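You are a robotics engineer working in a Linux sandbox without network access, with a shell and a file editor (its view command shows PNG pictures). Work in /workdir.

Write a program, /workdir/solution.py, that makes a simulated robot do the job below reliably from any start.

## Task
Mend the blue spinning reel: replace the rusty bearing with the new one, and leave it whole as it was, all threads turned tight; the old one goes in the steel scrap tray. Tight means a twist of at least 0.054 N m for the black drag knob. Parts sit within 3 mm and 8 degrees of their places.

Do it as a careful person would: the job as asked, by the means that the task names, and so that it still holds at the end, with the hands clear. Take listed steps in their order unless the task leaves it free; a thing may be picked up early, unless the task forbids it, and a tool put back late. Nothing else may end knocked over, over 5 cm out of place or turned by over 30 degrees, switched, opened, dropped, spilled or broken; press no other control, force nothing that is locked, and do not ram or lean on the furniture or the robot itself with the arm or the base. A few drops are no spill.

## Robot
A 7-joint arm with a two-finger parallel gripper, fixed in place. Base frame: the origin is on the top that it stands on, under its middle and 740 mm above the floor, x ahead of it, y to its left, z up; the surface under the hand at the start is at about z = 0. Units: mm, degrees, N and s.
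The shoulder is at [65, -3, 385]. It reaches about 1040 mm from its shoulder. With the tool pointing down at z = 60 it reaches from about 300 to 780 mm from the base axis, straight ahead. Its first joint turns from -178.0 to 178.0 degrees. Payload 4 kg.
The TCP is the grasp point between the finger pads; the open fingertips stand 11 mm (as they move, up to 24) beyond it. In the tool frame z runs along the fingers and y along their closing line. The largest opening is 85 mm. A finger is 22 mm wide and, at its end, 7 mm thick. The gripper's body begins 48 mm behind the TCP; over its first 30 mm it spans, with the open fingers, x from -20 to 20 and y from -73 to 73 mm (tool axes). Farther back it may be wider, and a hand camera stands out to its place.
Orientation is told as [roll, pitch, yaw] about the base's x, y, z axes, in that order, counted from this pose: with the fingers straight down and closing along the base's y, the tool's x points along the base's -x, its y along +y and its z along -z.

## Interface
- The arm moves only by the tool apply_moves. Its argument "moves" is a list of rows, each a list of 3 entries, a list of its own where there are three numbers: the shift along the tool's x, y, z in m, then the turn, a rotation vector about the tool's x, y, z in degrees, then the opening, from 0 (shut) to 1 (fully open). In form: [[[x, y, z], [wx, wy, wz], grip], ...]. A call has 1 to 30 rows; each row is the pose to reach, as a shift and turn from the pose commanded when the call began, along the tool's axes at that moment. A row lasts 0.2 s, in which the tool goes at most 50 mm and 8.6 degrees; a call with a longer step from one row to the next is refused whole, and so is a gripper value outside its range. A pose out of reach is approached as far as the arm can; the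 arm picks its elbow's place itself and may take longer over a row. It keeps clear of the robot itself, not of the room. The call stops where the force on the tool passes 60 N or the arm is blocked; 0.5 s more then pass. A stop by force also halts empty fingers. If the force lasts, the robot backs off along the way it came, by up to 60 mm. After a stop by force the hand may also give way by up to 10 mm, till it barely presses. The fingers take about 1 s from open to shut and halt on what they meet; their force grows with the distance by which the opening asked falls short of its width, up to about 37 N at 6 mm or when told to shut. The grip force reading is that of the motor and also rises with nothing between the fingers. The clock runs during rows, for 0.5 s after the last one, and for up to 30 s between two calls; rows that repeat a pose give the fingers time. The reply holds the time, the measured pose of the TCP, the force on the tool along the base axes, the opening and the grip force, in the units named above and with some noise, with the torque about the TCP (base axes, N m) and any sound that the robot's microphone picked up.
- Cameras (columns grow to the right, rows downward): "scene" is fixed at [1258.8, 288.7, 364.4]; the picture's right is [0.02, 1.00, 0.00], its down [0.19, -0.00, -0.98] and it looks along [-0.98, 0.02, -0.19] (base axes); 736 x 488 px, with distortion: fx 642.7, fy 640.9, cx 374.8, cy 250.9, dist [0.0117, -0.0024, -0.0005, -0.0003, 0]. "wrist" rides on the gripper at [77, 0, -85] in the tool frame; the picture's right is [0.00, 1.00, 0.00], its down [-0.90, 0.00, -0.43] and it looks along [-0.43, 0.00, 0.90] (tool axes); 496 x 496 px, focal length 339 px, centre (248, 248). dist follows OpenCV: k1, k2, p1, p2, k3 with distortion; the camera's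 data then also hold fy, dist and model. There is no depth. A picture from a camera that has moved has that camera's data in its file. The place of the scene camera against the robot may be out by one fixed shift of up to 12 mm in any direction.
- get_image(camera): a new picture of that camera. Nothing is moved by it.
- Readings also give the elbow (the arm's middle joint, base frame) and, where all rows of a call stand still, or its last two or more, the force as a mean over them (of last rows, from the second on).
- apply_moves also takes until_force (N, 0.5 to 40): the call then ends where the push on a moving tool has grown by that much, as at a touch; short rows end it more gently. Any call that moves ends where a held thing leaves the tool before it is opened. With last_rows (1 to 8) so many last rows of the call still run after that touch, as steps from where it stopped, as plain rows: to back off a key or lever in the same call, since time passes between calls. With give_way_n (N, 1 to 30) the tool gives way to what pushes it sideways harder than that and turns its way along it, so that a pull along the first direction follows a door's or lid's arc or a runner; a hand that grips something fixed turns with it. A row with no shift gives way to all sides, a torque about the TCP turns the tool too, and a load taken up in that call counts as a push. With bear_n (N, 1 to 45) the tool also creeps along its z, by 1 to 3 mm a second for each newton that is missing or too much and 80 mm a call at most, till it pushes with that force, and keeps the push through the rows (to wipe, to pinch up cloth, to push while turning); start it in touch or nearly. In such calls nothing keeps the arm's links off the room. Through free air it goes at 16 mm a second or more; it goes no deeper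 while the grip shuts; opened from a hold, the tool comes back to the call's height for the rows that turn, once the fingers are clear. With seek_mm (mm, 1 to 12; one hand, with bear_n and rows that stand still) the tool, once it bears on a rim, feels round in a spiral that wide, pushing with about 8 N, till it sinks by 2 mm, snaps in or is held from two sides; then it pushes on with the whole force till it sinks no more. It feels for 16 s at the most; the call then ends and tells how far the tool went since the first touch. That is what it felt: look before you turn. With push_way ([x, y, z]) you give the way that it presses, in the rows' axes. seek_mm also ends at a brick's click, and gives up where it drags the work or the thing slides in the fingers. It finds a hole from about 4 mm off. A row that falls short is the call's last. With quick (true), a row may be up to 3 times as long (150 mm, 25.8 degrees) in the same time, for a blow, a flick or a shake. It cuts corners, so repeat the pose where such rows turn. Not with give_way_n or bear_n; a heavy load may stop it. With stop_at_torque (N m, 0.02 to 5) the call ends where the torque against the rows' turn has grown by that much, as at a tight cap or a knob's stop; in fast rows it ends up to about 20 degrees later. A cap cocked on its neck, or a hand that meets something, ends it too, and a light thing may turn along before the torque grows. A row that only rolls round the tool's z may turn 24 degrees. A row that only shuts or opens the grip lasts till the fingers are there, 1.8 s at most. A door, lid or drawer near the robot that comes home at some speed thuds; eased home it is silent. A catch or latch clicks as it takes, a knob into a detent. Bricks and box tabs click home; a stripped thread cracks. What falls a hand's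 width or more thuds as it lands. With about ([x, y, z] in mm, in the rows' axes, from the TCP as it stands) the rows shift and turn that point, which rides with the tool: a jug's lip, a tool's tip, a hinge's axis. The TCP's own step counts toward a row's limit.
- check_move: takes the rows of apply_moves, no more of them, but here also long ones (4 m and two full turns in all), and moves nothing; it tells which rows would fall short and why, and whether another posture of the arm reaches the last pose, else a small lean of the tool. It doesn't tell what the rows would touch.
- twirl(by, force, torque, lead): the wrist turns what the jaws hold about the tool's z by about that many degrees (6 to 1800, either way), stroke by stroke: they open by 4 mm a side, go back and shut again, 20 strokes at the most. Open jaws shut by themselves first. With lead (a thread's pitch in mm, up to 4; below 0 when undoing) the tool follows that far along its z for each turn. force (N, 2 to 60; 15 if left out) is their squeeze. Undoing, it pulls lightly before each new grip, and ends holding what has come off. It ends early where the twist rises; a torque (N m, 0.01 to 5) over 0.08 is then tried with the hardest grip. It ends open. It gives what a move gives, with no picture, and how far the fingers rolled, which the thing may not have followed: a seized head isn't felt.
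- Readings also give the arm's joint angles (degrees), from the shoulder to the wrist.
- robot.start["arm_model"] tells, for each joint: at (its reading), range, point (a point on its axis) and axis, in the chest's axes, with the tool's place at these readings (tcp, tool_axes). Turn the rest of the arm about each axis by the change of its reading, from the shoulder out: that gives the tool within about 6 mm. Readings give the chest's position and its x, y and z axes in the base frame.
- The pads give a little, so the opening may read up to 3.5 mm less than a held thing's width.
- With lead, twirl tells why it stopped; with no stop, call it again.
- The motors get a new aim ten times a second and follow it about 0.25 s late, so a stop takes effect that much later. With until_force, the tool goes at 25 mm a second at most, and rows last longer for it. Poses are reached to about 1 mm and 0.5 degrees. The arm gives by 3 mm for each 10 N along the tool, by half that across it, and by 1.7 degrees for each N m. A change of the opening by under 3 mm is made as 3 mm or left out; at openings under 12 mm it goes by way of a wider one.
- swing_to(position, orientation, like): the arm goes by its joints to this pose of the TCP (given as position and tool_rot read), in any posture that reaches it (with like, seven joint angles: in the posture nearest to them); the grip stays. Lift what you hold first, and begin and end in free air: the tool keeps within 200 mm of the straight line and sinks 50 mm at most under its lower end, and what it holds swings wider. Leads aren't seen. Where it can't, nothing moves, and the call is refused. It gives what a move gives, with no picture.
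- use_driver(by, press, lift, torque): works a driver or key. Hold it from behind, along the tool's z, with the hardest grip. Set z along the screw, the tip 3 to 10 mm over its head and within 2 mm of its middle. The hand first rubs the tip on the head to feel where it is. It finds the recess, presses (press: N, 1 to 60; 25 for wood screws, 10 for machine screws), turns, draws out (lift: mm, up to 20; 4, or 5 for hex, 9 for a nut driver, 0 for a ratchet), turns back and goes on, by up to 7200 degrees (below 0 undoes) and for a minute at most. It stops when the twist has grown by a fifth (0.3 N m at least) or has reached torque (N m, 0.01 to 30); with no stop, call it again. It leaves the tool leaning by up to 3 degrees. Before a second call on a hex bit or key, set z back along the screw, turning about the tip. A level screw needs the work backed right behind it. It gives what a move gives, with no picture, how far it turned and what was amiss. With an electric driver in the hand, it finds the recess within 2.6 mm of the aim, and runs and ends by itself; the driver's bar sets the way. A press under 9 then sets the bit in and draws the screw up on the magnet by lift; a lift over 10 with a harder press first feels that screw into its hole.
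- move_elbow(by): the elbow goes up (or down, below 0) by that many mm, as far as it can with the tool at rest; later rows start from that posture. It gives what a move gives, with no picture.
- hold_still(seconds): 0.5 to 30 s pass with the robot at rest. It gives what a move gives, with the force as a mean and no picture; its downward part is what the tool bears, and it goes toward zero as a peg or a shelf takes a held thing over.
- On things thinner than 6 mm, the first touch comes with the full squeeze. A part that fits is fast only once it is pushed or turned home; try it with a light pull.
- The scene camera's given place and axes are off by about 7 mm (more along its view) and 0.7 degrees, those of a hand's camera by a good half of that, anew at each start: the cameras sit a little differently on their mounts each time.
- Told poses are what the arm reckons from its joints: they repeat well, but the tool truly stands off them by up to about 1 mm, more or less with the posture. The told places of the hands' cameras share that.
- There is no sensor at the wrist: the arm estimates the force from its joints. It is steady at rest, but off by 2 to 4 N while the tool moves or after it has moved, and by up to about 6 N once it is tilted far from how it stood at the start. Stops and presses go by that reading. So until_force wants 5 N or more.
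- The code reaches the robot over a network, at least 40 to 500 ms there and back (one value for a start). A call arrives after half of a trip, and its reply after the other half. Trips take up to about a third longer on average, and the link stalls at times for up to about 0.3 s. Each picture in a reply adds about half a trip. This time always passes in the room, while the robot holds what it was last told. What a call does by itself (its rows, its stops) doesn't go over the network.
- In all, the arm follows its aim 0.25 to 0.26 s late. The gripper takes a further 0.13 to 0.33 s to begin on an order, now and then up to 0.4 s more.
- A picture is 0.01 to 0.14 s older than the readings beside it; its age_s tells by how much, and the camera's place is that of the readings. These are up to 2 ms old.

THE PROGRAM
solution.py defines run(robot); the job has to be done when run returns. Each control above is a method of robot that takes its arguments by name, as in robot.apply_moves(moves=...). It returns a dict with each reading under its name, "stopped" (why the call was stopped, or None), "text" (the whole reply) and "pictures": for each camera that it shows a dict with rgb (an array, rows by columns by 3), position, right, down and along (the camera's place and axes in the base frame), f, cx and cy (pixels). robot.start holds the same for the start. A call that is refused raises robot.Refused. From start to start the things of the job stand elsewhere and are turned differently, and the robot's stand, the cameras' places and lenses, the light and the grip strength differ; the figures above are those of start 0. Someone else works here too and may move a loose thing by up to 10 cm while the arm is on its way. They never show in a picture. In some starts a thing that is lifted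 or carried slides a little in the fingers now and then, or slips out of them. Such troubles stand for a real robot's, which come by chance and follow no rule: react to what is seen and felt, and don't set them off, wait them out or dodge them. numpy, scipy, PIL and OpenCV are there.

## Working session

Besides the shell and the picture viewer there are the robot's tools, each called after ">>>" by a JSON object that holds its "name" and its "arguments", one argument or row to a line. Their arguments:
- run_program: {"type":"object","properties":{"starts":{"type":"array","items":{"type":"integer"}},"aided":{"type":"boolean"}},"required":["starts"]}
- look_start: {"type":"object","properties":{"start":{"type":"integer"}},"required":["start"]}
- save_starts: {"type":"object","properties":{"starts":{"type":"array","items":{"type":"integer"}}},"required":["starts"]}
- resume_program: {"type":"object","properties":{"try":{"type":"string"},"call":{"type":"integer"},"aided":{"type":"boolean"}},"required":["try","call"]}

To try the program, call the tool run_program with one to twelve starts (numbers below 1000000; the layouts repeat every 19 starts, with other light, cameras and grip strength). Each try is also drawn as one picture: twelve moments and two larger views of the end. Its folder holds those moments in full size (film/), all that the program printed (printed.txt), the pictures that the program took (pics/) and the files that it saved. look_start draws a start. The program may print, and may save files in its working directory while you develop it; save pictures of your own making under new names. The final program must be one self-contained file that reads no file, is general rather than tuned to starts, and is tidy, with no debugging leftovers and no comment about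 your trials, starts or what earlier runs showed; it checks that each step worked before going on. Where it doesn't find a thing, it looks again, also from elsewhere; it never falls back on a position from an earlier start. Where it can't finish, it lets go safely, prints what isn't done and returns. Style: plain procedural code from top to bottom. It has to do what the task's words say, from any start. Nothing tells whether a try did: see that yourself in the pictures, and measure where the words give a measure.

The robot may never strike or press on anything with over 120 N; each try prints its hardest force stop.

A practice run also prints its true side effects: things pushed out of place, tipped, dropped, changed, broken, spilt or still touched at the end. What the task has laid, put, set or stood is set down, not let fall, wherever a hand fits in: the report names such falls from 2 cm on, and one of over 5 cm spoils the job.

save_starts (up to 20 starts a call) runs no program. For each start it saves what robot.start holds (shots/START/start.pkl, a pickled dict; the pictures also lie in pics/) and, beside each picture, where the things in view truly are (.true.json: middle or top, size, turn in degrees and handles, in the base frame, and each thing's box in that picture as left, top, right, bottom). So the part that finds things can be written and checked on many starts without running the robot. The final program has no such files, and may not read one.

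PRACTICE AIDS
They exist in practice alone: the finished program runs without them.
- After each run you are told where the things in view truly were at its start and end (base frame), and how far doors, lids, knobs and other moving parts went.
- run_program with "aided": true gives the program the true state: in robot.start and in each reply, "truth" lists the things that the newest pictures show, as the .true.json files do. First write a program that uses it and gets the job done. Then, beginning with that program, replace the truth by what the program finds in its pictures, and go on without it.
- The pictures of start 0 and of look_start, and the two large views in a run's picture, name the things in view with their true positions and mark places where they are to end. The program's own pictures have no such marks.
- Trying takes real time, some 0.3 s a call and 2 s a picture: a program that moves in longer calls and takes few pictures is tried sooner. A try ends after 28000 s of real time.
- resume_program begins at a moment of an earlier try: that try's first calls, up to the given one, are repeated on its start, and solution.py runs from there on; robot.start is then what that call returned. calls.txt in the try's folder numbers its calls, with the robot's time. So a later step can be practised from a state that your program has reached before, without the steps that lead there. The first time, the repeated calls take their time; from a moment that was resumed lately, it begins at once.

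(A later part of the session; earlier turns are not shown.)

```bash
cd /workdir && ls && ls runs | tail -20 && cat build.sh && cat res.py && wc -l src/*.py
```

```text
S1.png
S2.png
W.png
body.py
build.sh
e1.py
e2.py
ed.py
fix.py
lib0.py
lint.py
m.png
m1.png
m2.png
mkres.py
mont.py
moved.py
mp.py
pics
pl.py
res.py
runs
shots
solution.py
src
src_v015
src_v016
src_v019
src_v021
src_v022
start0
t1.py
t10.py
t11.py
t12.py
t13.py
t14.py
t15.py
t16.py
t17.py
t18.py
t19.py
t2.py
t20.py
t21.py
t22.py
t23.py
t24.py
t25.py
t26.py
t27.py
t28.py
t29.py
t3.py
t30.py
t31.py
t4.py
t5.py
t6.py
t7.py
t8.py
t9.py
v.py
vis0.py
022_start75
022_start79
022_start89
023_start66
024_start66
025_start66
026_start102
026_start104
026_start106
026_start107
026_start108
026_start110
026_start111
026_start112
026_start113
026_start95
026_start97
026_start98
027_start97
028_start57
#!/bin/bash
cd /workdir
if [ "$1" = final ]; then cat src/[a-e]_*.py | grep -v '#D$' > solution.py; else cat src/[a-e]_*.py src/dev.py $2 > solution.py; fi
python3 -c "import ast;ast.parse(open('solution.py').read())"

_run2 = run
def run(robot):
    start = dict(robot.start)
    start.setdefault("arm_model", {'point': [[60.0, 0.0, -128.3], [64.6, -2.8, 0.0], [106.6, 53.8, 198.4], [137.4, 116.5, 396.9], [217.3, 293.7, 321.3], [260.6, 382.4, 282.8], [260.7, 382.8, 115.3]]})
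    start["arm_model"] = dict(start["arm_model"], at=start["joint angles"])
    class R:
        def __getattr__(s, n): return start if n == "start" else getattr(robot, n)
    _run2(R())
_attempt = attempt; _K = [0]
def attempt(step, *parts):
    _K[0] += 1
    if _K[0] == 1:
        S.links = np.array([420.787, 314.483, 309.601])
        S.shoulder = np.array([60.1, 0.0, 384.7])
        S.reel, S.board, S.tray, S.camera_error = np.array([407.9, 315.701, 45.0]), np.array([412.934, 301.221, 45.0]), np.array([574.357, 437.796, 110.0]), np.array([-0.288, -0.931, -3.073, -0.034, 0.059, -0.064])
        S.places = {'new bearing': np.array([490.021, 398.096, 14.0]), 'spool': np.array([519.0, 280.008, 14.0]), 'rusty bearing': np.array([574.716, 439.098, 18.0]), 'drag knob': np.array([321.01, 166.871, 14.0]), 'click gear': np.array([420.005, 209.297, 14.0])}
        S.last_seen = dict(S.places); S.places["drag knob"] = np.array([323, 141, 14.]); S.places["click gear"] = np.array([437, 200, 14.]); S.stack = []; S.grip = min(1.0, S.reply["width"] / 85); S.first_turns = {'drag knob': S.reel[2], 'spool': S.reel[2] + 20}
        pass
    if _K[0] > 5: _attempt(step, *parts)
  124 src/a_head.py
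  255 src/b_vision.py
  282 src/c_motion.py
  365 src/d_look.py
   39 src/dev.py
  589 src/e_task.py
 1654 total
```

```bash
cd /workdir && cat src/a_head.py src/b_vision.py
```

```text
"""Replace the rusty bearing of the blue spinning reel.

The drag knob, the spool and the click gear come off the shaft and are parked on the board,
the rusty bearing goes into the scrap tray, and the reel is built up again on the new bearing.
Lengths are in mm and angles in degrees, in the base frame unless a comment says otherwise.
"""
import itertools
import math
from types import SimpleNamespace

import cv2
import numpy as np
from scipy.optimize import least_squares
from scipy.spatial.transform import Rotation

UP = np.array([0.0, 0.0, 1.0])
BOARD_TOP, STAND_TOP, TRAY_FLOOR, SHAFT_TOP = 14.0, 32.0, 18.0, 174.0
TRAVEL_Z = 232.0                 # the fingertips pass over the reel when the TCP is this high
THREAD_PITCH, THREAD_LENGTH = 1.0, 4.925
MAT_COLOUR = (0.59, 1.0, 0.78)   # red, green and blue of the board's mat in white light
TIGHT_TWIST = 0.3                # N m; well over the 0.054 asked and over the reading's noise

# seat: height of the part's underside on the reel. face: height of its round pattern over its
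# underside. hold: height at which it is gripped. width: what the jaws read when they hold it.
# edges: radii of the face's circles. tint: a colour, its band, and the bands that lack it.
BEARING = dict(seat=128.0, face=9.0, height=9.0, radius=10.0, hold=4.5, width=19.7, opening=32.0,
               edges=(3.2, 5.0, 8.0, 10.0))
PARTS = {
    "drag knob": dict(seat=169.0, face=5.0, height=16.0, radius=17.5, hold=10.8, width=6.5, opening=24.0,
                      edges=(13.3, 16.7), tint=("dark", (7.0, 13.0), [(19.5, 24.0)])),
    "spool": dict(seat=125.0, face=44.5, height=47.0, radius=28.5, hold=39.0, width=56.3, opening=72.0,
                  edges=(3.8, 9.5, 13.7, 18.2, 28.0), tint=("steel", (6.0, 26.0), [(30.0, 36.0)])),
    "click gear": dict(seat=137.0, face=9.0, height=9.0, radius=12.0, hold=4.5, width=24.3, opening=36.0,
                       edges=(3.3, 11.4), tint=("brass", (4.0, 11.0), [(0.0, 2.8), (12.5, 15.0)])),
    "rusty bearing": dict(BEARING, tint=("rust", (3.5, 10.0), [(11.0, 14.0)])),
    "new bearing": dict(BEARING, tint=("blue", (5.2, 7.8), [(3.2, 4.8), (8.3, 10.0)])),
    "knob's underside": dict(edges=(2.8, 17.0), tint=("dark", (5.0, 15.0), [(19.5, 24.0)])),
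    "spool's skirt": dict(edges=(25.1, 26.7), tint=("steel", (6.0, 24.0), [(28.5, 34.0)])),
    "collar": dict(seat=128.0, face=0.0, radius=7.5, edges=(7.5,), tint=("brass", (3.5, 7.0), [(8.0, 11.0)])),
}
KNOB_RIM = (4.5, 35.0, 47.0)     # hold, width and opening for a grip on the knob's rim

# The reel is told from its shaft, with x toward the bail and y toward the crank.
# Rods have a radius and corners: the post, leg, body, rotor, rotor arms, bail, crank and handle.
REEL_RODS = [(14, [(-95, 0, 32), (-95, 0, 126)]), (11, [(-85, 0, 86), (-20, 0, 78)]),
             (24, [(-2, 0, 58), (-2, 0, 80)]), (31, [(0, 0, 116), (0, 0, 162)]),
             (10, [(0, -37, 134), (0, -34, 104), (0, 34, 104), (0, 38, 134), (21, 51, 138)]),
             (4, [(0, -46, 134), (26, -41, 138), (45, -25, 142), (55, 2, 144), (50, 28, 143), (36, 46, 140)]),
             (7, [(-2, 20, 72), (-2, 38, 72), (-59, 60, 72)]), (11, [(-59, 74, 72), (-59, 88, 72)])]
# Shapes are rounded boxes: x, y, yaw, half length, half width, rounding, top.
STAND = (-37, 0, 0, 77, 48, 10, STAND_TOP)
# The leaflet leans away from the board's edge on the side of the crank.
LEAFLET_SHAPES = [(0, 330 + 25 * i, 0, 340, 200, 0, min(55 * (i + 1), 270)) for i in range(5)]
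BOARD_HALF, TRAY_HALF, TRAY_TOP = (220, 125), (45, 40), 34.0

S = SimpleNamespace()            # what is known of the robot and the room


class Setback(Exception):
    """A step went wrong in a way that another attempt may put right."""


class GiveUp(Exception):
    """The job cannot be finished."""


# ---------------------------------------------------------------- geometry

def wrap(angle, period=360.0):
    return (angle + period / 2) % period - period / 2


def heading(angle):
    return np.array([np.cos(np.radians(angle)), np.sin(np.radians(angle)), 0.0])


def bearing_of(vector):
    return float(np.degrees(np.arctan2(vector[1], vector[0])))


def at_height(point, z):
    return np.array([point[0], point[1], z], float)


def placed(shape, pose):
    """A shape that is told in the frame of pose (x, y, yaw), in the base frame."""
    x, y, _ = at_height(pose, 0) + shape[0] * heading(pose[2]) + shape[1] * heading(pose[2] + 90)
    return (x, y, shape[2] + pose[2], *shape[3:])


def outside(points, shape):
    """How far points lie outside a shape, seen from above (negative inside)."""
    offset = np.asarray(points)[..., :2] - shape[:2]
    along = np.abs(offset @ heading(shape[2])[:2]) - shape[3]
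    across = np.abs(offset @ heading(shape[2] + 90)[:2]) - shape[4]
    corner = np.hypot(np.maximum(along, 0), np.maximum(across, 0))
    return corner + np.minimum(np.maximum(along, across), 0) - shape[5]


def disc(radius):
    return (0, 0, 0, 0, 0, radius)


def box(half, grow=0.0, rounding=0.0):
    return (0, 0, 0, half[0] - rounding + grow, half[1] - rounding + grow, rounding)


def rods_as_balls(rods, pose):
    """Balls (x, y, z, radius) in the base frame that fill rods told in the frame of pose."""
    return np.array([(*placed((x, y, 0), pose)[:2], z, radius) for radius, corners in rods
                     for start, end in zip(corners, corners[1:])
                     for x, y, z in np.linspace(start, end, 2 + int(math.dist(start, end) / max(5, 0.6 * radius)))])


def gap_to(points, balls):
    """How far points lie from the nearest of some balls, seen from above."""
    return np.min([np.linalg.norm(points[..., :2] - ball[:2], axis=-1) - ball[3] for ball in balls], axis=0)


def tilted(tilt, toward):
    """Axes of a face whose normal (the third column) leans by tilt toward a direction."""
    return Rotation.from_rotvec(tilt * heading(toward + 90), degrees=True).as_matrix()


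# ---------------------------------------------------------------- pictures

def camera(picture, error=None):
    """Place and axes of a picture's camera, less the error of its mount."""
    error = picture["error"] if error is None else error
    axes = np.array([picture["right"], picture["down"], picture["along"]]).T
    return picture["position"] + axes @ error[:3], axes @ Rotation.from_rotvec(error[3:], degrees=True).as_matrix()


def project(picture, points, error=None):
    origin, axes = camera(picture, error)
    local = (np.asarray(points, float) - origin) @ axes
    return local[..., :2] / np.maximum(local[..., 2:], 1.0) * picture["f"] + (picture["cx"], picture["cy"])


def sight(picture, point):
    """The direction from a point to a picture's camera."""
    return (camera(picture)[0] - point) / math.dist(camera(picture)[0], point)


def in_sight(picture, point, z):
    """The point at height z that a picture shows where it shows another point."""
    return point + sight(picture, point) * (z - point[2]) / sight(picture, point)[2]


def grid(half, step):
    count = int(round(half / step))
    return np.stack(np.meshgrid(*[np.arange(-count, count + 1) * step] * 2), axis=-1)


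def flat_view(picture, centre, half, step, axes=np.eye(3)):
    """The picture laid onto a plane through centre: its colours, what of it is seen, its points."""
    points = centre + grid(half, step) @ axes[:, :2].T
    pixels = project(picture, points).astype(np.float32)
    colours = cv2.remap(picture["rgb"], pixels, None, cv2.INTER_LINEAR, cv2.BORDER_REPLICATE)
    seen = cv2.remap(picture["clear"], pixels, None, cv2.INTER_NEAREST) > 0
    return colours, seen, points


def tint(colours, name):
    """How much each pixel is of the named colour, from 0 to 1."""
    def ramp(value, low, high):
        return np.clip((value - low) / (high - low), 0, 1).astype(np.float32)

    red, green, blue = np.moveaxis(colours, -1, 0)
    total = red + green + blue + 30
    if name == "mat":
        return ramp(np.minimum(green - red, 2 * (green - blue)) / total, 0.05, 0.10)
    if name == "line":
        return ramp((green - np.maximum(red, 1.6 * blue)) / total, 0.05, 0.15)
    if name == "blue":
        return ramp((blue - np.maximum(red, green)) / total, 0.02, 0.14)
    if name == "rust":
        return ramp((red - green) / total, 0.09, 0.18)
    if name == "brass":                                      # it glares white when it mirrors the light
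        return np.maximum(ramp((np.minimum(red, green) - blue) / total, 0.10, 0.20), ramp(green, 225, 245))
    if name == "steel":
        return ramp(np.ptp(colours, axis=-1) / total, 0.10, 0.05)
    return ramp(colours.max(axis=-1), 110, 60) * (1 - tint(colours, "mat"))


def balanced(rgb):
    """A picture's colours without the cast of the light and the camera, as the mat shows it."""
    colours = rgb.astype(np.float32)
    mat = colours[tint(cv2.GaussianBlur(colours, (0, 0), 1.5), "mat") > 0.8]
    if len(mat) < 3000:
        return colours
    usual = np.median(mat, axis=0)
    return np.minimum(colours * (usual[1] / usual * MAT_COLOUR).astype(np.float32), 255)


def sweep(image, kernel):
    return cv2.filter2D(image.astype(np.float32), -1, kernel.astype(np.float32), borderType=cv2.BORDER_CONSTANT)


def mean_within(values, seen, region):
    """At each place, the mean of the seen values in a region round it; less where little is seen."""
    return sweep(values * seen, region) / np.maximum(sweep(seen, region), 0.6 * region.sum())


def peak(score, points):
    """The highest score and its place, refined between the grid's points."""
    row, column = np.unravel_index(np.argmax(score), score.shape)
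    place = points[row, column].copy()
    if 0 < row < score.shape[0] - 1 and 0 < column < score.shape[1] - 1:
        for before, after in (((row - 1, column), (row + 1, column)), ((row, column - 1), (row, column + 1))):
            bend = 2 * score[row, column] - score[before] - score[after]
            if bend > 1e-9:
                place += (points[after] - points[before]) * (score[after] - score[before]) / (4 * bend)
    return float(score[row, column]), place


def face_scores(picture, name, centre, reach, step, axes=np.eye(3)):
    """How well a part's face fits at each place near centre: by its circles and by its colour."""
    part = PARTS[name]
    colour, band, other_bands = part["tint"]
    size = other_bands[-1][1]
    colours, seen, points = flat_view(picture, centre, reach + size, step, axes)
    offsets = grid(size, step)
    radius = np.hypot(offsets[..., 0], offsets[..., 1])
    outward = np.exp(2j * np.arctan2(offsets[..., 1], offsets[..., 0]))

    pixel = np.linalg.norm(camera(picture)[0] - centre) / picture["f"]
    soft = cv2.GaussianBlur(np.log(colours + 25), (0, 0), max(0.6, (0.8 if name == "click gear" else 0.3) / step))
    slope = (cv2.Sobel(soft, -1, 1, 0) + 1j * cv2.Sobel(soft, -1, 0, 1)) / (8 * step)
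    weak = (0.12 if name == "click gear" else 0.10) / max(pixel, 0.5)
    lines = (slope ** 2).sum(axis=-1) / ((np.abs(slope) ** 2).sum(axis=-1) + weak ** 2) * seen
    rings = [np.exp(-0.5 * ((radius - edge) / (0.6 * step + 0.2)) ** 2) for edge in part["edges"]]
    kernel = sum(ring / ring.sum() * edge for ring, edge in zip(rings, np.sqrt(part["edges"])))
    kernel /= kernel.sum()

    def within(limits):
        return np.clip(np.minimum(radius - limits[0], limits[1] - radius) / step + 0.5, 0, 1)

    circles = 0.0
    if name == "drag knob" and pixel < 0.7:                  # the ticks of its scale run across the circles
        ticks = np.clip(1.2 - np.abs(radius - 14.9), 0, 1)
        kernel = 0.5 * kernel - ticks / ticks.sum()
    elif name == "drag knob":                                # from afar they make a band of edges that run any way
        circles = 0.5 * (mean_within(np.abs(lines), seen, within((13.5, 17.5)))
                         - mean_within(np.abs(lines), seen, within(other_bands[-1])))
    circles += sweep(lines.real, kernel * outward.real) + sweep(lines.imag, kernel * outward.imag)

    shade = tint(colours, colour)
    inside = mean_within(shade, seen, within(band))
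    contrast = inside - mean_within(shade, seen, sum(within(other) for other in other_bands))
    inner = (slice(len(radius) // 2, -(len(radius) // 2)),) * 2
    return circles[inner], contrast[inner], points[inner]


def fit_face(pictures, name, centre, reach, rises=(0.0,), axes=np.eye(3), step=0.5):
    """The place near centre at which a part's face fits all the pictures best, and its score."""
    best = (-np.inf, centre)
    for rise in rises:
        maps = [face_scores(picture, name, centre + rise * axes[:, 2], reach, step, axes) for picture in pictures]
        score = np.mean([circles + 0.5 * contrast for circles, contrast, _ in maps], axis=0)
        best = max(best, peak(score, maps[0][2]), key=lambda found: found[0])
    return best


def fit_distance(pictures, name, near, reach, rises, step=0.5):
    """As fit_face, but tries places that lie higher or lower along the first picture's line of sight."""
    fits = [fit_face(pictures, name, in_sight(pictures[0], near, near[2] + rise), reach, step=step) for rise in rises]
    return max(fits, key=lambda found: found[0])


def fin_edges(picture, face):
    """The run of the edges in the middle of the knob, as a complex number: their strength, and twice their angle."""
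    colours, _, _ = flat_view(picture, face + 7 * UP, 12, 0.3)
    soft = cv2.GaussianBlur(np.log(colours.mean(axis=-1) + 25), (0, 0), 1.5)
    slope = cv2.Sobel(soft, -1, 1, 0) + 1j * cv2.Sobel(soft, -1, 0, 1)
    return (slope[np.linalg.norm(grid(12, 0.3), axis=-1) < 8.5] ** 2).mean()


def fin_direction(picture, face):
    return float(np.degrees(np.angle(fin_edges(picture, face))) / 2 + 90)


def spool_spin(picture, face):
    """How the spool is turned, to within a third of a turn, from the three holes round its bore."""
    colours, _, _ = flat_view(picture, face, 9, 0.25)
    holes = cv2.morphologyEx(np.log(colours.mean(axis=-1) + 25), cv2.MORPH_BLACKHAT, np.ones((11, 11)))
    offsets = grid(9, 0.25) @ (1, 1j)
    ring = np.abs(np.abs(offsets) - 6.3) < 1.0
    return float(np.degrees(np.angle((holes * offsets ** 3)[ring].sum())) / 3)


def fit_outline(layers, points, step, size, yaws, allowed=True):
    """The pose (x, y, yaw) at which shapes fit colour maps best, and its score.

    Each layer is (map, seen, weight, shape, hole): the map's mean within shape, less hole.
    """
    offsets = grid(size, step)
    best = (-np.inf, None)
    for yaw in yaws:
        score = 0
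        for values, seen, weight, shape, hole in layers:
            region = np.clip(0.5 - outside(offsets, placed(shape, (0, 0, yaw))) / step, 0, 1)
            if hole:
                region *= np.clip(0.5 + outside(offsets, placed(hole, (0, 0, yaw))) / step, 0, 1)
            score = score + weight * mean_within(values, seen, region)
        value, place = peak(np.where(allowed, score, -1.0), points)
        if value > best[0]:
            best = (value, np.array([place[0], place[1], yaw]))
    return best


def mat_middle(picture):
    """The middle of the largest patch of green mat in a picture, or None."""
    mat = tint(cv2.GaussianBlur(picture["rgb"], (0, 0), 1.5), "mat") > 0.7
    mat = cv2.morphologyEx((mat & (picture["clear"] > 0)).astype(np.uint8), cv2.MORPH_OPEN, np.ones((5, 5)))
    count, labels, stats, _ = cv2.connectedComponentsWithStats(mat)
    if count < 2 or stats[1:, cv2.CC_STAT_AREA].max() < 1500:
        return None
    rows, columns = np.nonzero(labels == 1 + np.argmax(stats[1:, cv2.CC_STAT_AREA]))
    origin, axes = camera(picture)
    rays = np.stack([columns - picture["cx"], rows - picture["cy"], np.full(len(rows), picture["f"])], -1) @ axes.T
    rays = rays[rays[:, 2] < -0.05 * picture["f"]]
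    if len(rays) < 1000:
        return None
    spots = origin + rays * (BOARD_TOP - origin[2]) / rays[:, 2:]
    return at_height(cv2.minAreaRect(spots[:, :2].astype(np.float32))[0], BOARD_TOP)


def fit_board(picture, near):
    colours, seen, points = flat_view(picture, at_height(near, BOARD_TOP), 420, 4)
    mat = tint(colours, "mat")
    layers = [(mat, seen, 1, box(BOARD_HALF, -3), box(BOARD_HALF, -27)),
              (mat, seen, -1, box(BOARD_HALF, 21), box(BOARD_HALF, -3))]
    _, pose = fit_outline(layers, points, 4, 290, range(0, 180, 6))
    return fit_outline(layers, points, 4, 290, pose[2] + np.arange(-4, 4.1, 1))


def fit_reel(picture, near):
    """The reel's pose from its grey stand, its blue leg and the black cap of its post."""
    def layer(z, colour):
        colours, seen, points = flat_view(picture, at_height(near, z), 330, 3)
        return tint(colours, colour), seen, points

    mat, seen, points = layer(STAND_TOP, "mat")
    blue, dark = layer(95, "blue")[:2], layer(133, "dark")[:2]
    leg, cap = (-55, 0, 0, 18, 0, 4), (-95, 0, 0, 0, 0, 11)
    layers = [(mat, seen, 1.0, (*STAND[:5], 24), STAND), (mat, seen, -1.0, STAND, (*STAND[:3], 62, 33, 10)),
              (*blue, 0.5, leg, None), (*blue, -0.5, (-55, 0, 0, 18, 24, 0), (-55, 0, 0, 20, 11, 0)),
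              (*dark, 0.4, cap, None), (*dark, -0.4, (*cap[:5], 24), (*cap[:5], 16)),
              (*layer(122, "mat")[:2], -0.5, disc(20), None)]
    _, pose = fit_outline(layers, points, 3, 160, range(0, 360, 6))
    return fit_outline(layers, points, 3, 160, pose[2] + np.arange(-4, 4.1, 1))


def hidden(picture, points, balls):
    """Which points the balls hide from the picture's camera, or nearly hide."""
    origin = camera(picture)[0]
    rays = (points - origin) / np.linalg.norm(points - origin, axis=-1, keepdims=True)
    covered = np.zeros(points.shape[:-1], bool)
    for *centre, radius in balls:
        distance = np.linalg.norm(centre - origin)
        covered |= rays @ (centre - origin) > np.sqrt(max(distance ** 2 - (radius + 2) ** 2, 0))
    return covered


def fit_tray(picture, near, reach):
    """The tray: a steel-coloured box with none of that colour round it."""
    colours, seen, points = flat_view(picture, at_height(near, TRAY_TOP - 7), reach + 75, 2.5)
    steel = tint(colours, "steel")
    seen &= ~hidden(picture, points, np.r_[reel_balls(), part_balls(skip=("rusty bearing",))])
    seen &= outside(points, placed(STAND, S.reel)) > 3
    allowed = (outside(points, placed(box(BOARD_HALF), S.board)) < 90) & (outside(points, placed(STAND, S.reel)) > 25)
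    allowed &= (outside(points, placed(LEAFLET_SHAPES[0], S.reel)) > 15) & (outside(points, (*near[:2], 0, 0, 0, reach)) < 0)
    layers = [(steel, seen, 1, box(TRAY_HALF, -3, 8), None),
              (1 - steel, seen, 1, box(TRAY_HALF, 18, 12), box(TRAY_HALF, 5, 10))]
    score, pose = fit_outline(layers, points, 2.5, 85, range(0, 180, 10), allowed)
    return score - 1, pose
```

```bash
cd /workdir && cat src/c_motion.py
```

```text
# ---------------------------------------------------------------- the hand and what is in its way

def hand_axes(yaw, lean=0.0):
    """Tool axes for fingers that point down; a positive lean tips them toward the camera's side."""
    return Rotation.from_euler("ZY", [yaw, lean], degrees=True).as_matrix() @ np.diag([-1.0, 1.0, -1.0])


def tip_reach(width):
    """How far the fingertips stand beyond the TCP at an opening."""
    return float(np.interp(width, [20, 38, 50, 60, 72, 85], [24.4, 23.1, 21.3, 19.3, 15.8, 11.0]))


def hand_boxes(opening, tip):
    """Boxes round the half of the hand on the side of the tool's y: the limits of x, y and z of each.

    They are the fingertip, finger, linkage, knuckles, body, plug, camera, its bracket and the wrist.
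    """
    half = opening / 2
    return np.array([(-11, 11, half, half + 7, tip - 7, tip), (-12, 12, half, half + 14, tip - 42, tip - 7),
                     (-20, 20, 0, half + 32, -48, tip - 42), (-20, 20, 0, 73, -95, -48), (-38, 38, 0, 40, -143, -90),
                     (-56, -30, 0, 20, -143, -83), (64, 102, 0, 26, -143, -76), (0, 80, 0, 46, -175, -143),
                     (-48, 48, 0, 48, -340, -143)]).reshape(-1, 3, 2)


def reel_balls():
    return np.zeros((0, 4)) if S.reel is None else rods_as_balls(REEL_RODS, S.reel)


def part_balls(skip=()):
    balls = [(*place + PARTS[name]["height"] / 2 * UP, np.hypot(PARTS[name]["radius"], PARTS[name]["height"] / 2))
             for name, place in S.places.items() if name not in skip]
    return np.reshape(balls + S.blocked, (-1, 4))


def tray_balls():
    if S.tray is None:
        return np.zeros((0, 4))
    corners = [(x * (TRAY_HALF[0] - 1), y * (TRAY_HALF[1] - 1)) for x, y in ((1, 1), (1, -1), (-1, -1), (-1, 1), (1, 1))]
    return rods_as_balls([(4, [(x, y, z) for x, y in corners]) for z in (TRAY_TOP - 10, TRAY_TOP + 1)], S.tray)


def obstacles(skip=()):
    return np.r_[reel_balls(), tray_balls(), part_balls(skip)]


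def supports():
    """The flat tops that a part may lie on, the highest first."""
    tray = [] if S.tray is None else [placed((*box(TRAY_HALF, -3, 8), TRAY_FLOOR), S.tray)]
    return [placed(STAND, S.reel), *tray, placed((*box(BOARD_HALF), BOARD_TOP), S.board), (*disc(5000), 0.0)]


def reachable(position, axes):
    """Whether the arm, with its elbow up, is long enough for a pose and need not bend its wrist too far."""
    upper_arm, forearm, hand = S.links
    to_wrist = position - hand * axes[:, 2] - S.shoulder
    distance = np.linalg.norm(to_wrist)
    if not 300 < distance < upper_arm + forearm - 9:
        return False
    droop = np.arccos((distance ** 2 + forearm ** 2 - upper_arm ** 2) / (2 * distance * forearm))
    slope = np.arcsin(to_wrist[2] / distance) - droop
    return (np.cos(slope) * heading(bearing_of(to_wrist)) + np.sin(slope) * UP) @ axes[:, 2] > np.cos(np.radians(111))


def travel_height():
    return TRAVEL_Z + (22 if S.held and S.held.name == "spool" else 0)


def way_in(position, yaw, lean):
    """The two places by which the hand comes to a pose: upright over everything, and leaning behind the pose."""
    way = hand_axes(yaw, lean)[:, 2]
    entry = position - way * min(110, (position[2] - travel_height()) / way[2])
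    return within_reach(at_height(entry, travel_height())), entry


def clearance(poses, boxes, balls):
    """The least distance of the hand from anything, in a list of poses (position, axes)."""
    corners = np.array([corner for limits in boxes for corner in itertools.product(*limits)])
    corners = np.r_[corners, corners * (1, -1, 1), corners * (1, 0, 1)]
    points = np.concatenate([position + corners @ axes.T for position, axes in poses])
    least = 50.0
    for top in supports():
        low = points[:, 2] < top[6] + 0.7
        if low.any():
            least = min(least, outside(points[low], top).min() * 4)
    for shape in LEAFLET_SHAPES:
        least = min(least, np.maximum(outside(points, placed(shape, S.reel)), points[:, 2] - shape[6]).min())
    for position, axes in poses:
        if least > 0:
            local = (balls[:, :3] - position) @ axes
            local[:, 1] = np.abs(local[:, 1])
            apart = np.maximum(np.maximum(boxes[..., 0] - local[:, None], local[:, None] - boxes[..., 1]), 0)
            least = min(least, (np.linalg.norm(apart, axis=-1) - balls[:, 3:]).min())
    return least


def wrist_angle(position, yaw):
    """How far a yaw at a position is from the middle of the wrist's range."""
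    return wrap(yaw - bearing_of(position - S.shoulder) - 180)


def unwound(position, yaw):
    """The same yaw, counted so that turning to it stays within the wrist's range."""
    return bearing_of(position - S.shoulder) + 180 + wrist_angle(position, yaw)


def between_pads(slant, depth, shift):
    """Where a part's middle sits between pads that slant against it: how far off their middle, how deep.

    The pads' lowest corner is then depth under the part's middle, and nearly under it if they slant much;
    a shift moves that corner away along the part's face.
    """
    angle = np.radians(abs(slant))
    behind = min(11.0, 2.4 / np.tan(2 * angle + 1e-6)) + shift
    return (np.sign(slant) * (behind * np.cos(angle) + depth * np.sin(angle) - 11),
            depth * np.cos(angle) - behind * np.sin(angle))


def choose_pose(point, width, opening, options, skip=()):
    """The best clear way to have a point between the pads; options are (cost, yaw, lean, slide, bite)."""
    tip = tip_reach(width)
    boxes, balls = hand_boxes(opening, tip), obstacles(skip)
    options = [(cost + 0.04 * abs(unwound(point, yaw) - S.yaw) + 4 * max(0, abs(wrist_angle(point, yaw)) - 142), yaw, *rest)
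               for cost, yaw, *rest in options if abs(wrist_angle(point, yaw)) < 166]
    best, best_cost = None, np.inf
    for cost, yaw, lean, slide, bite in sorted(options):
        if cost >= best_cost:
            break
        axes = hand_axes(yaw, lean)
        offset = -axes @ (slide, 0, tip - bite)
        if not reachable(point + offset, axes) or clearance([(point + offset, axes)], boxes, balls) <= 0:
            continue
        top, entry = way_in(point + offset, yaw, lean)
        poses = [(position, axes) for position in np.linspace(point + offset, entry, 5)]
        poses += [(entry + share * (top - entry), hand_axes(yaw, (1 - share) * lean)) for share in (0.25, 0.5, 0.75, 1)]
        room = clearance(poses, boxes, balls)
        cost += 2 * max(0, 15 - room) + 8 * max(0, 5 - room)
        if room > 0 and cost < best_cost and all(reachable(*pose) for pose in poses):
            best_cost = cost
            best = SimpleNamespace(offset=offset, yaw=yaw, lean=lean, slide=slide, bite=bite, room=room, cost=cost)
    return best


# ---------------------------------------------------------------- moving

def take_in(reply, as_aim=False):
    """Keep a reply's readings; after a stop, the pose that it tells is the commanded one."""
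    S.reply = reply
    S.position = np.array(reply["position"], float)
    S.axes = Rotation.from_euler("xyz", reply["tool_rot"], degrees=True).as_matrix() @ hand_axes(0)
    if as_aim or reply["stopped"]:
        S.aim, S.aim_axes = S.position.copy(), S.axes
    wound = bearing_of(S.position - S.shoulder) + 180 + reply["joint angles"][6]
    S.yaw = wound + wrap(bearing_of(S.aim_axes[:, 1]) - 90 - wound)
    S.lean = float(np.degrees(np.arcsin(S.aim_axes[2, 0])))
    if S.held and S.grip == 0 and reply["width"] < S.held.width - 3:
        S.lost, S.held = S.held.name, None
        S.last_seen[S.lost] = at_height(S.position, BOARD_TOP)
        raise Setback(f"the {S.lost} slipped out of the fingers")
    return reply


def send(poses, **options):
    """One call through a list of (position, axes); tells whether it was stopped."""
    rows, turn = [], np.zeros(3)
    for position, axes in poses:
        before, turn = turn, Rotation.from_matrix(S.aim_axes.T @ axes).as_rotvec(degrees=True)
        if np.linalg.norm(turn - before) > 180:              # keep counting on past half a turn
            turn *= 1 - 360 / np.linalg.norm(turn)
        rows.append([(S.aim_axes.T @ (position - S.aim) / 1000).tolist(), turn.tolist(), S.grip])
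    reply = S.robot.apply_moves(moves=rows, **options)
    S.aim, S.aim_axes = poses[-1]
    return bool(take_in(reply)["stopped"])


def follow(way, **options):
    """Go through rows of x, y, z, yaw and lean; tells whether it was stopped."""
    poses = [(row[:3], hand_axes(*row[3:])) for row in way]
    return any(send(poses[first:first + 30], **options) for first in range(0, len(poses), 30))


def glide(position, yaw=None, lean=None, step=35.0, turn=7.5, **options):
    """Go straight to a pose by step mm and turn degrees a row; tells whether it was stopped."""
    start = np.array([*S.aim, S.yaw, S.lean])
    end = np.array([*position, S.yaw if yaw is None else yaw, S.lean if lean is None else lean])
    count = int(np.ceil(max(np.linalg.norm((end - start)[:3]) / step, np.linalg.norm((end - start)[3:]) / turn, 1)))
    return follow(np.linspace(start, end, count + 1)[1:], **options)


def move(position, yaw=None, lean=None, step=35.0):
    """Go to a pose through free air, and make sure that the hand is there."""
    yaw, lean = S.yaw if yaw is None else yaw, S.lean if lean is None else lean
    for _ in range(3):
        if glide(position, yaw, lean, step):
            raise Setback("the hand met something on its way")
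        miss = np.linalg.norm(S.position - position)
        askew = Rotation.from_matrix(S.axes.T @ hand_axes(yaw, lean)).magnitude()
        if miss < 1.4 and askew < np.radians(0.6):
            return
        take_in(S.reply, as_aim=True)
    if miss > 4 or askew > np.radians(2):
        raise Setback("the arm does not reach its aim")


def feel(distance, force=6.0, step=4.0, way=None):
    """Go along the fingers, or another way, till a touch; tells how much of the distance is left."""
    way = hand_axes(S.yaw, S.lean)[:, 2] if way is None else way
    start, end = S.position, S.aim + distance * way
    stopped = glide(end, step=step, until_force=force)
    return abs(distance) - abs((S.position - start) @ way) if stopped else 0.0


def set_grip(opening):
    S.grip = opening / 85
    send([(S.aim, S.aim_axes)])
    return S.reply["width"]


def withdraw():
    """Back out the way the hand came in, till it and what it holds are over everything."""
    if S.entry is not None and S.aim[2] < S.entry[2] - 3:
        move(S.entry, step=25)
    S.entry = None
    if S.aim[2] < travel_height() - 3:
        move(within_reach(at_height(S.aim, travel_height())), lean=0.0, step=25)


def raise_elbow():
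    """The elbow wanders sideways as the hand turns to and fro; bring it back up."""
    if abs(S.reply["joint angles"][2]) > 55:
        take_in(S.robot.move_elbow(by=250))


def within_reach(position, lean_axes=hand_axes(0)):
    """The position, drawn in toward the robot as far as the arm needs."""
    inward = -heading(bearing_of(position - S.shoulder))
    for shift in range(0, 400, 5):
        if reachable(position + shift * inward, lean_axes):
            return position + shift * inward
    return position


def travel(position, yaw, lean=0.0):
    """Go over everything to a pose that is itself over everything."""
    withdraw()
    raise_elbow()
    if abs(S.lean) > 2:
        move(within_reach(S.aim), lean=0.0)
    if S.held:                                               # parts come to and from the shaft over the reel's open side
        near, far = sorted((at_height(end, 0) - at_height(S.reel, 0) for end in (S.aim, position)), key=np.linalg.norm)
        angle = wrap(bearing_of(far) - S.reel[2] + 45)
        if np.linalg.norm(near) < 30 < np.linalg.norm(far) and abs(angle) > 60:
            move(at_height(S.reel, S.aim[2]) + 90 * heading(S.reel[2] - 45 + np.sign(angle) * 50))
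    move(within_reach(position) if lean else position, unwound(position, yaw), 0.0)
    if lean:
        move(position, lean=lean)


def come_before(position, yaw, lean, distance, opening=None):
    """Bring the hand to where it has a distance left to go along its fingers to a pose."""
    top, entry = way_in(position, yaw, lean)
    travel(top, yaw)
    if opening:
        set_grip(opening)
    if lean or np.linalg.norm((top - entry)[:2]) > 3:
        move(entry, lean=lean, step=25)
        S.entry = entry
    move(position - distance * hand_axes(yaw, lean)[:, 2], step=25)


def unwind_arm(near):
    """Bring the arm into its plain posture, elbow up and wrist mid-range, high over a place."""
    yaw = unwound(near, bearing_of(near - S.shoulder) + 180)
    high = within_reach(at_height(near, 420))
    move(within_reach(at_height(S.aim, max(S.aim[2], 400))), lean=0.0)
    try:
        take_in(S.robot.swing_to(position=high.tolist(), orientation=[0.0, 0.0, wrap(yaw)],
                                 like=[yaw - 180, 30.0, 0.0, 70.0, 0.0, 80.0, 0.0]), as_aim=True)
    except S.robot.Refused:
        move(S.aim, unwound(S.aim, yaw))
    move(high, yaw, 0.0)
```

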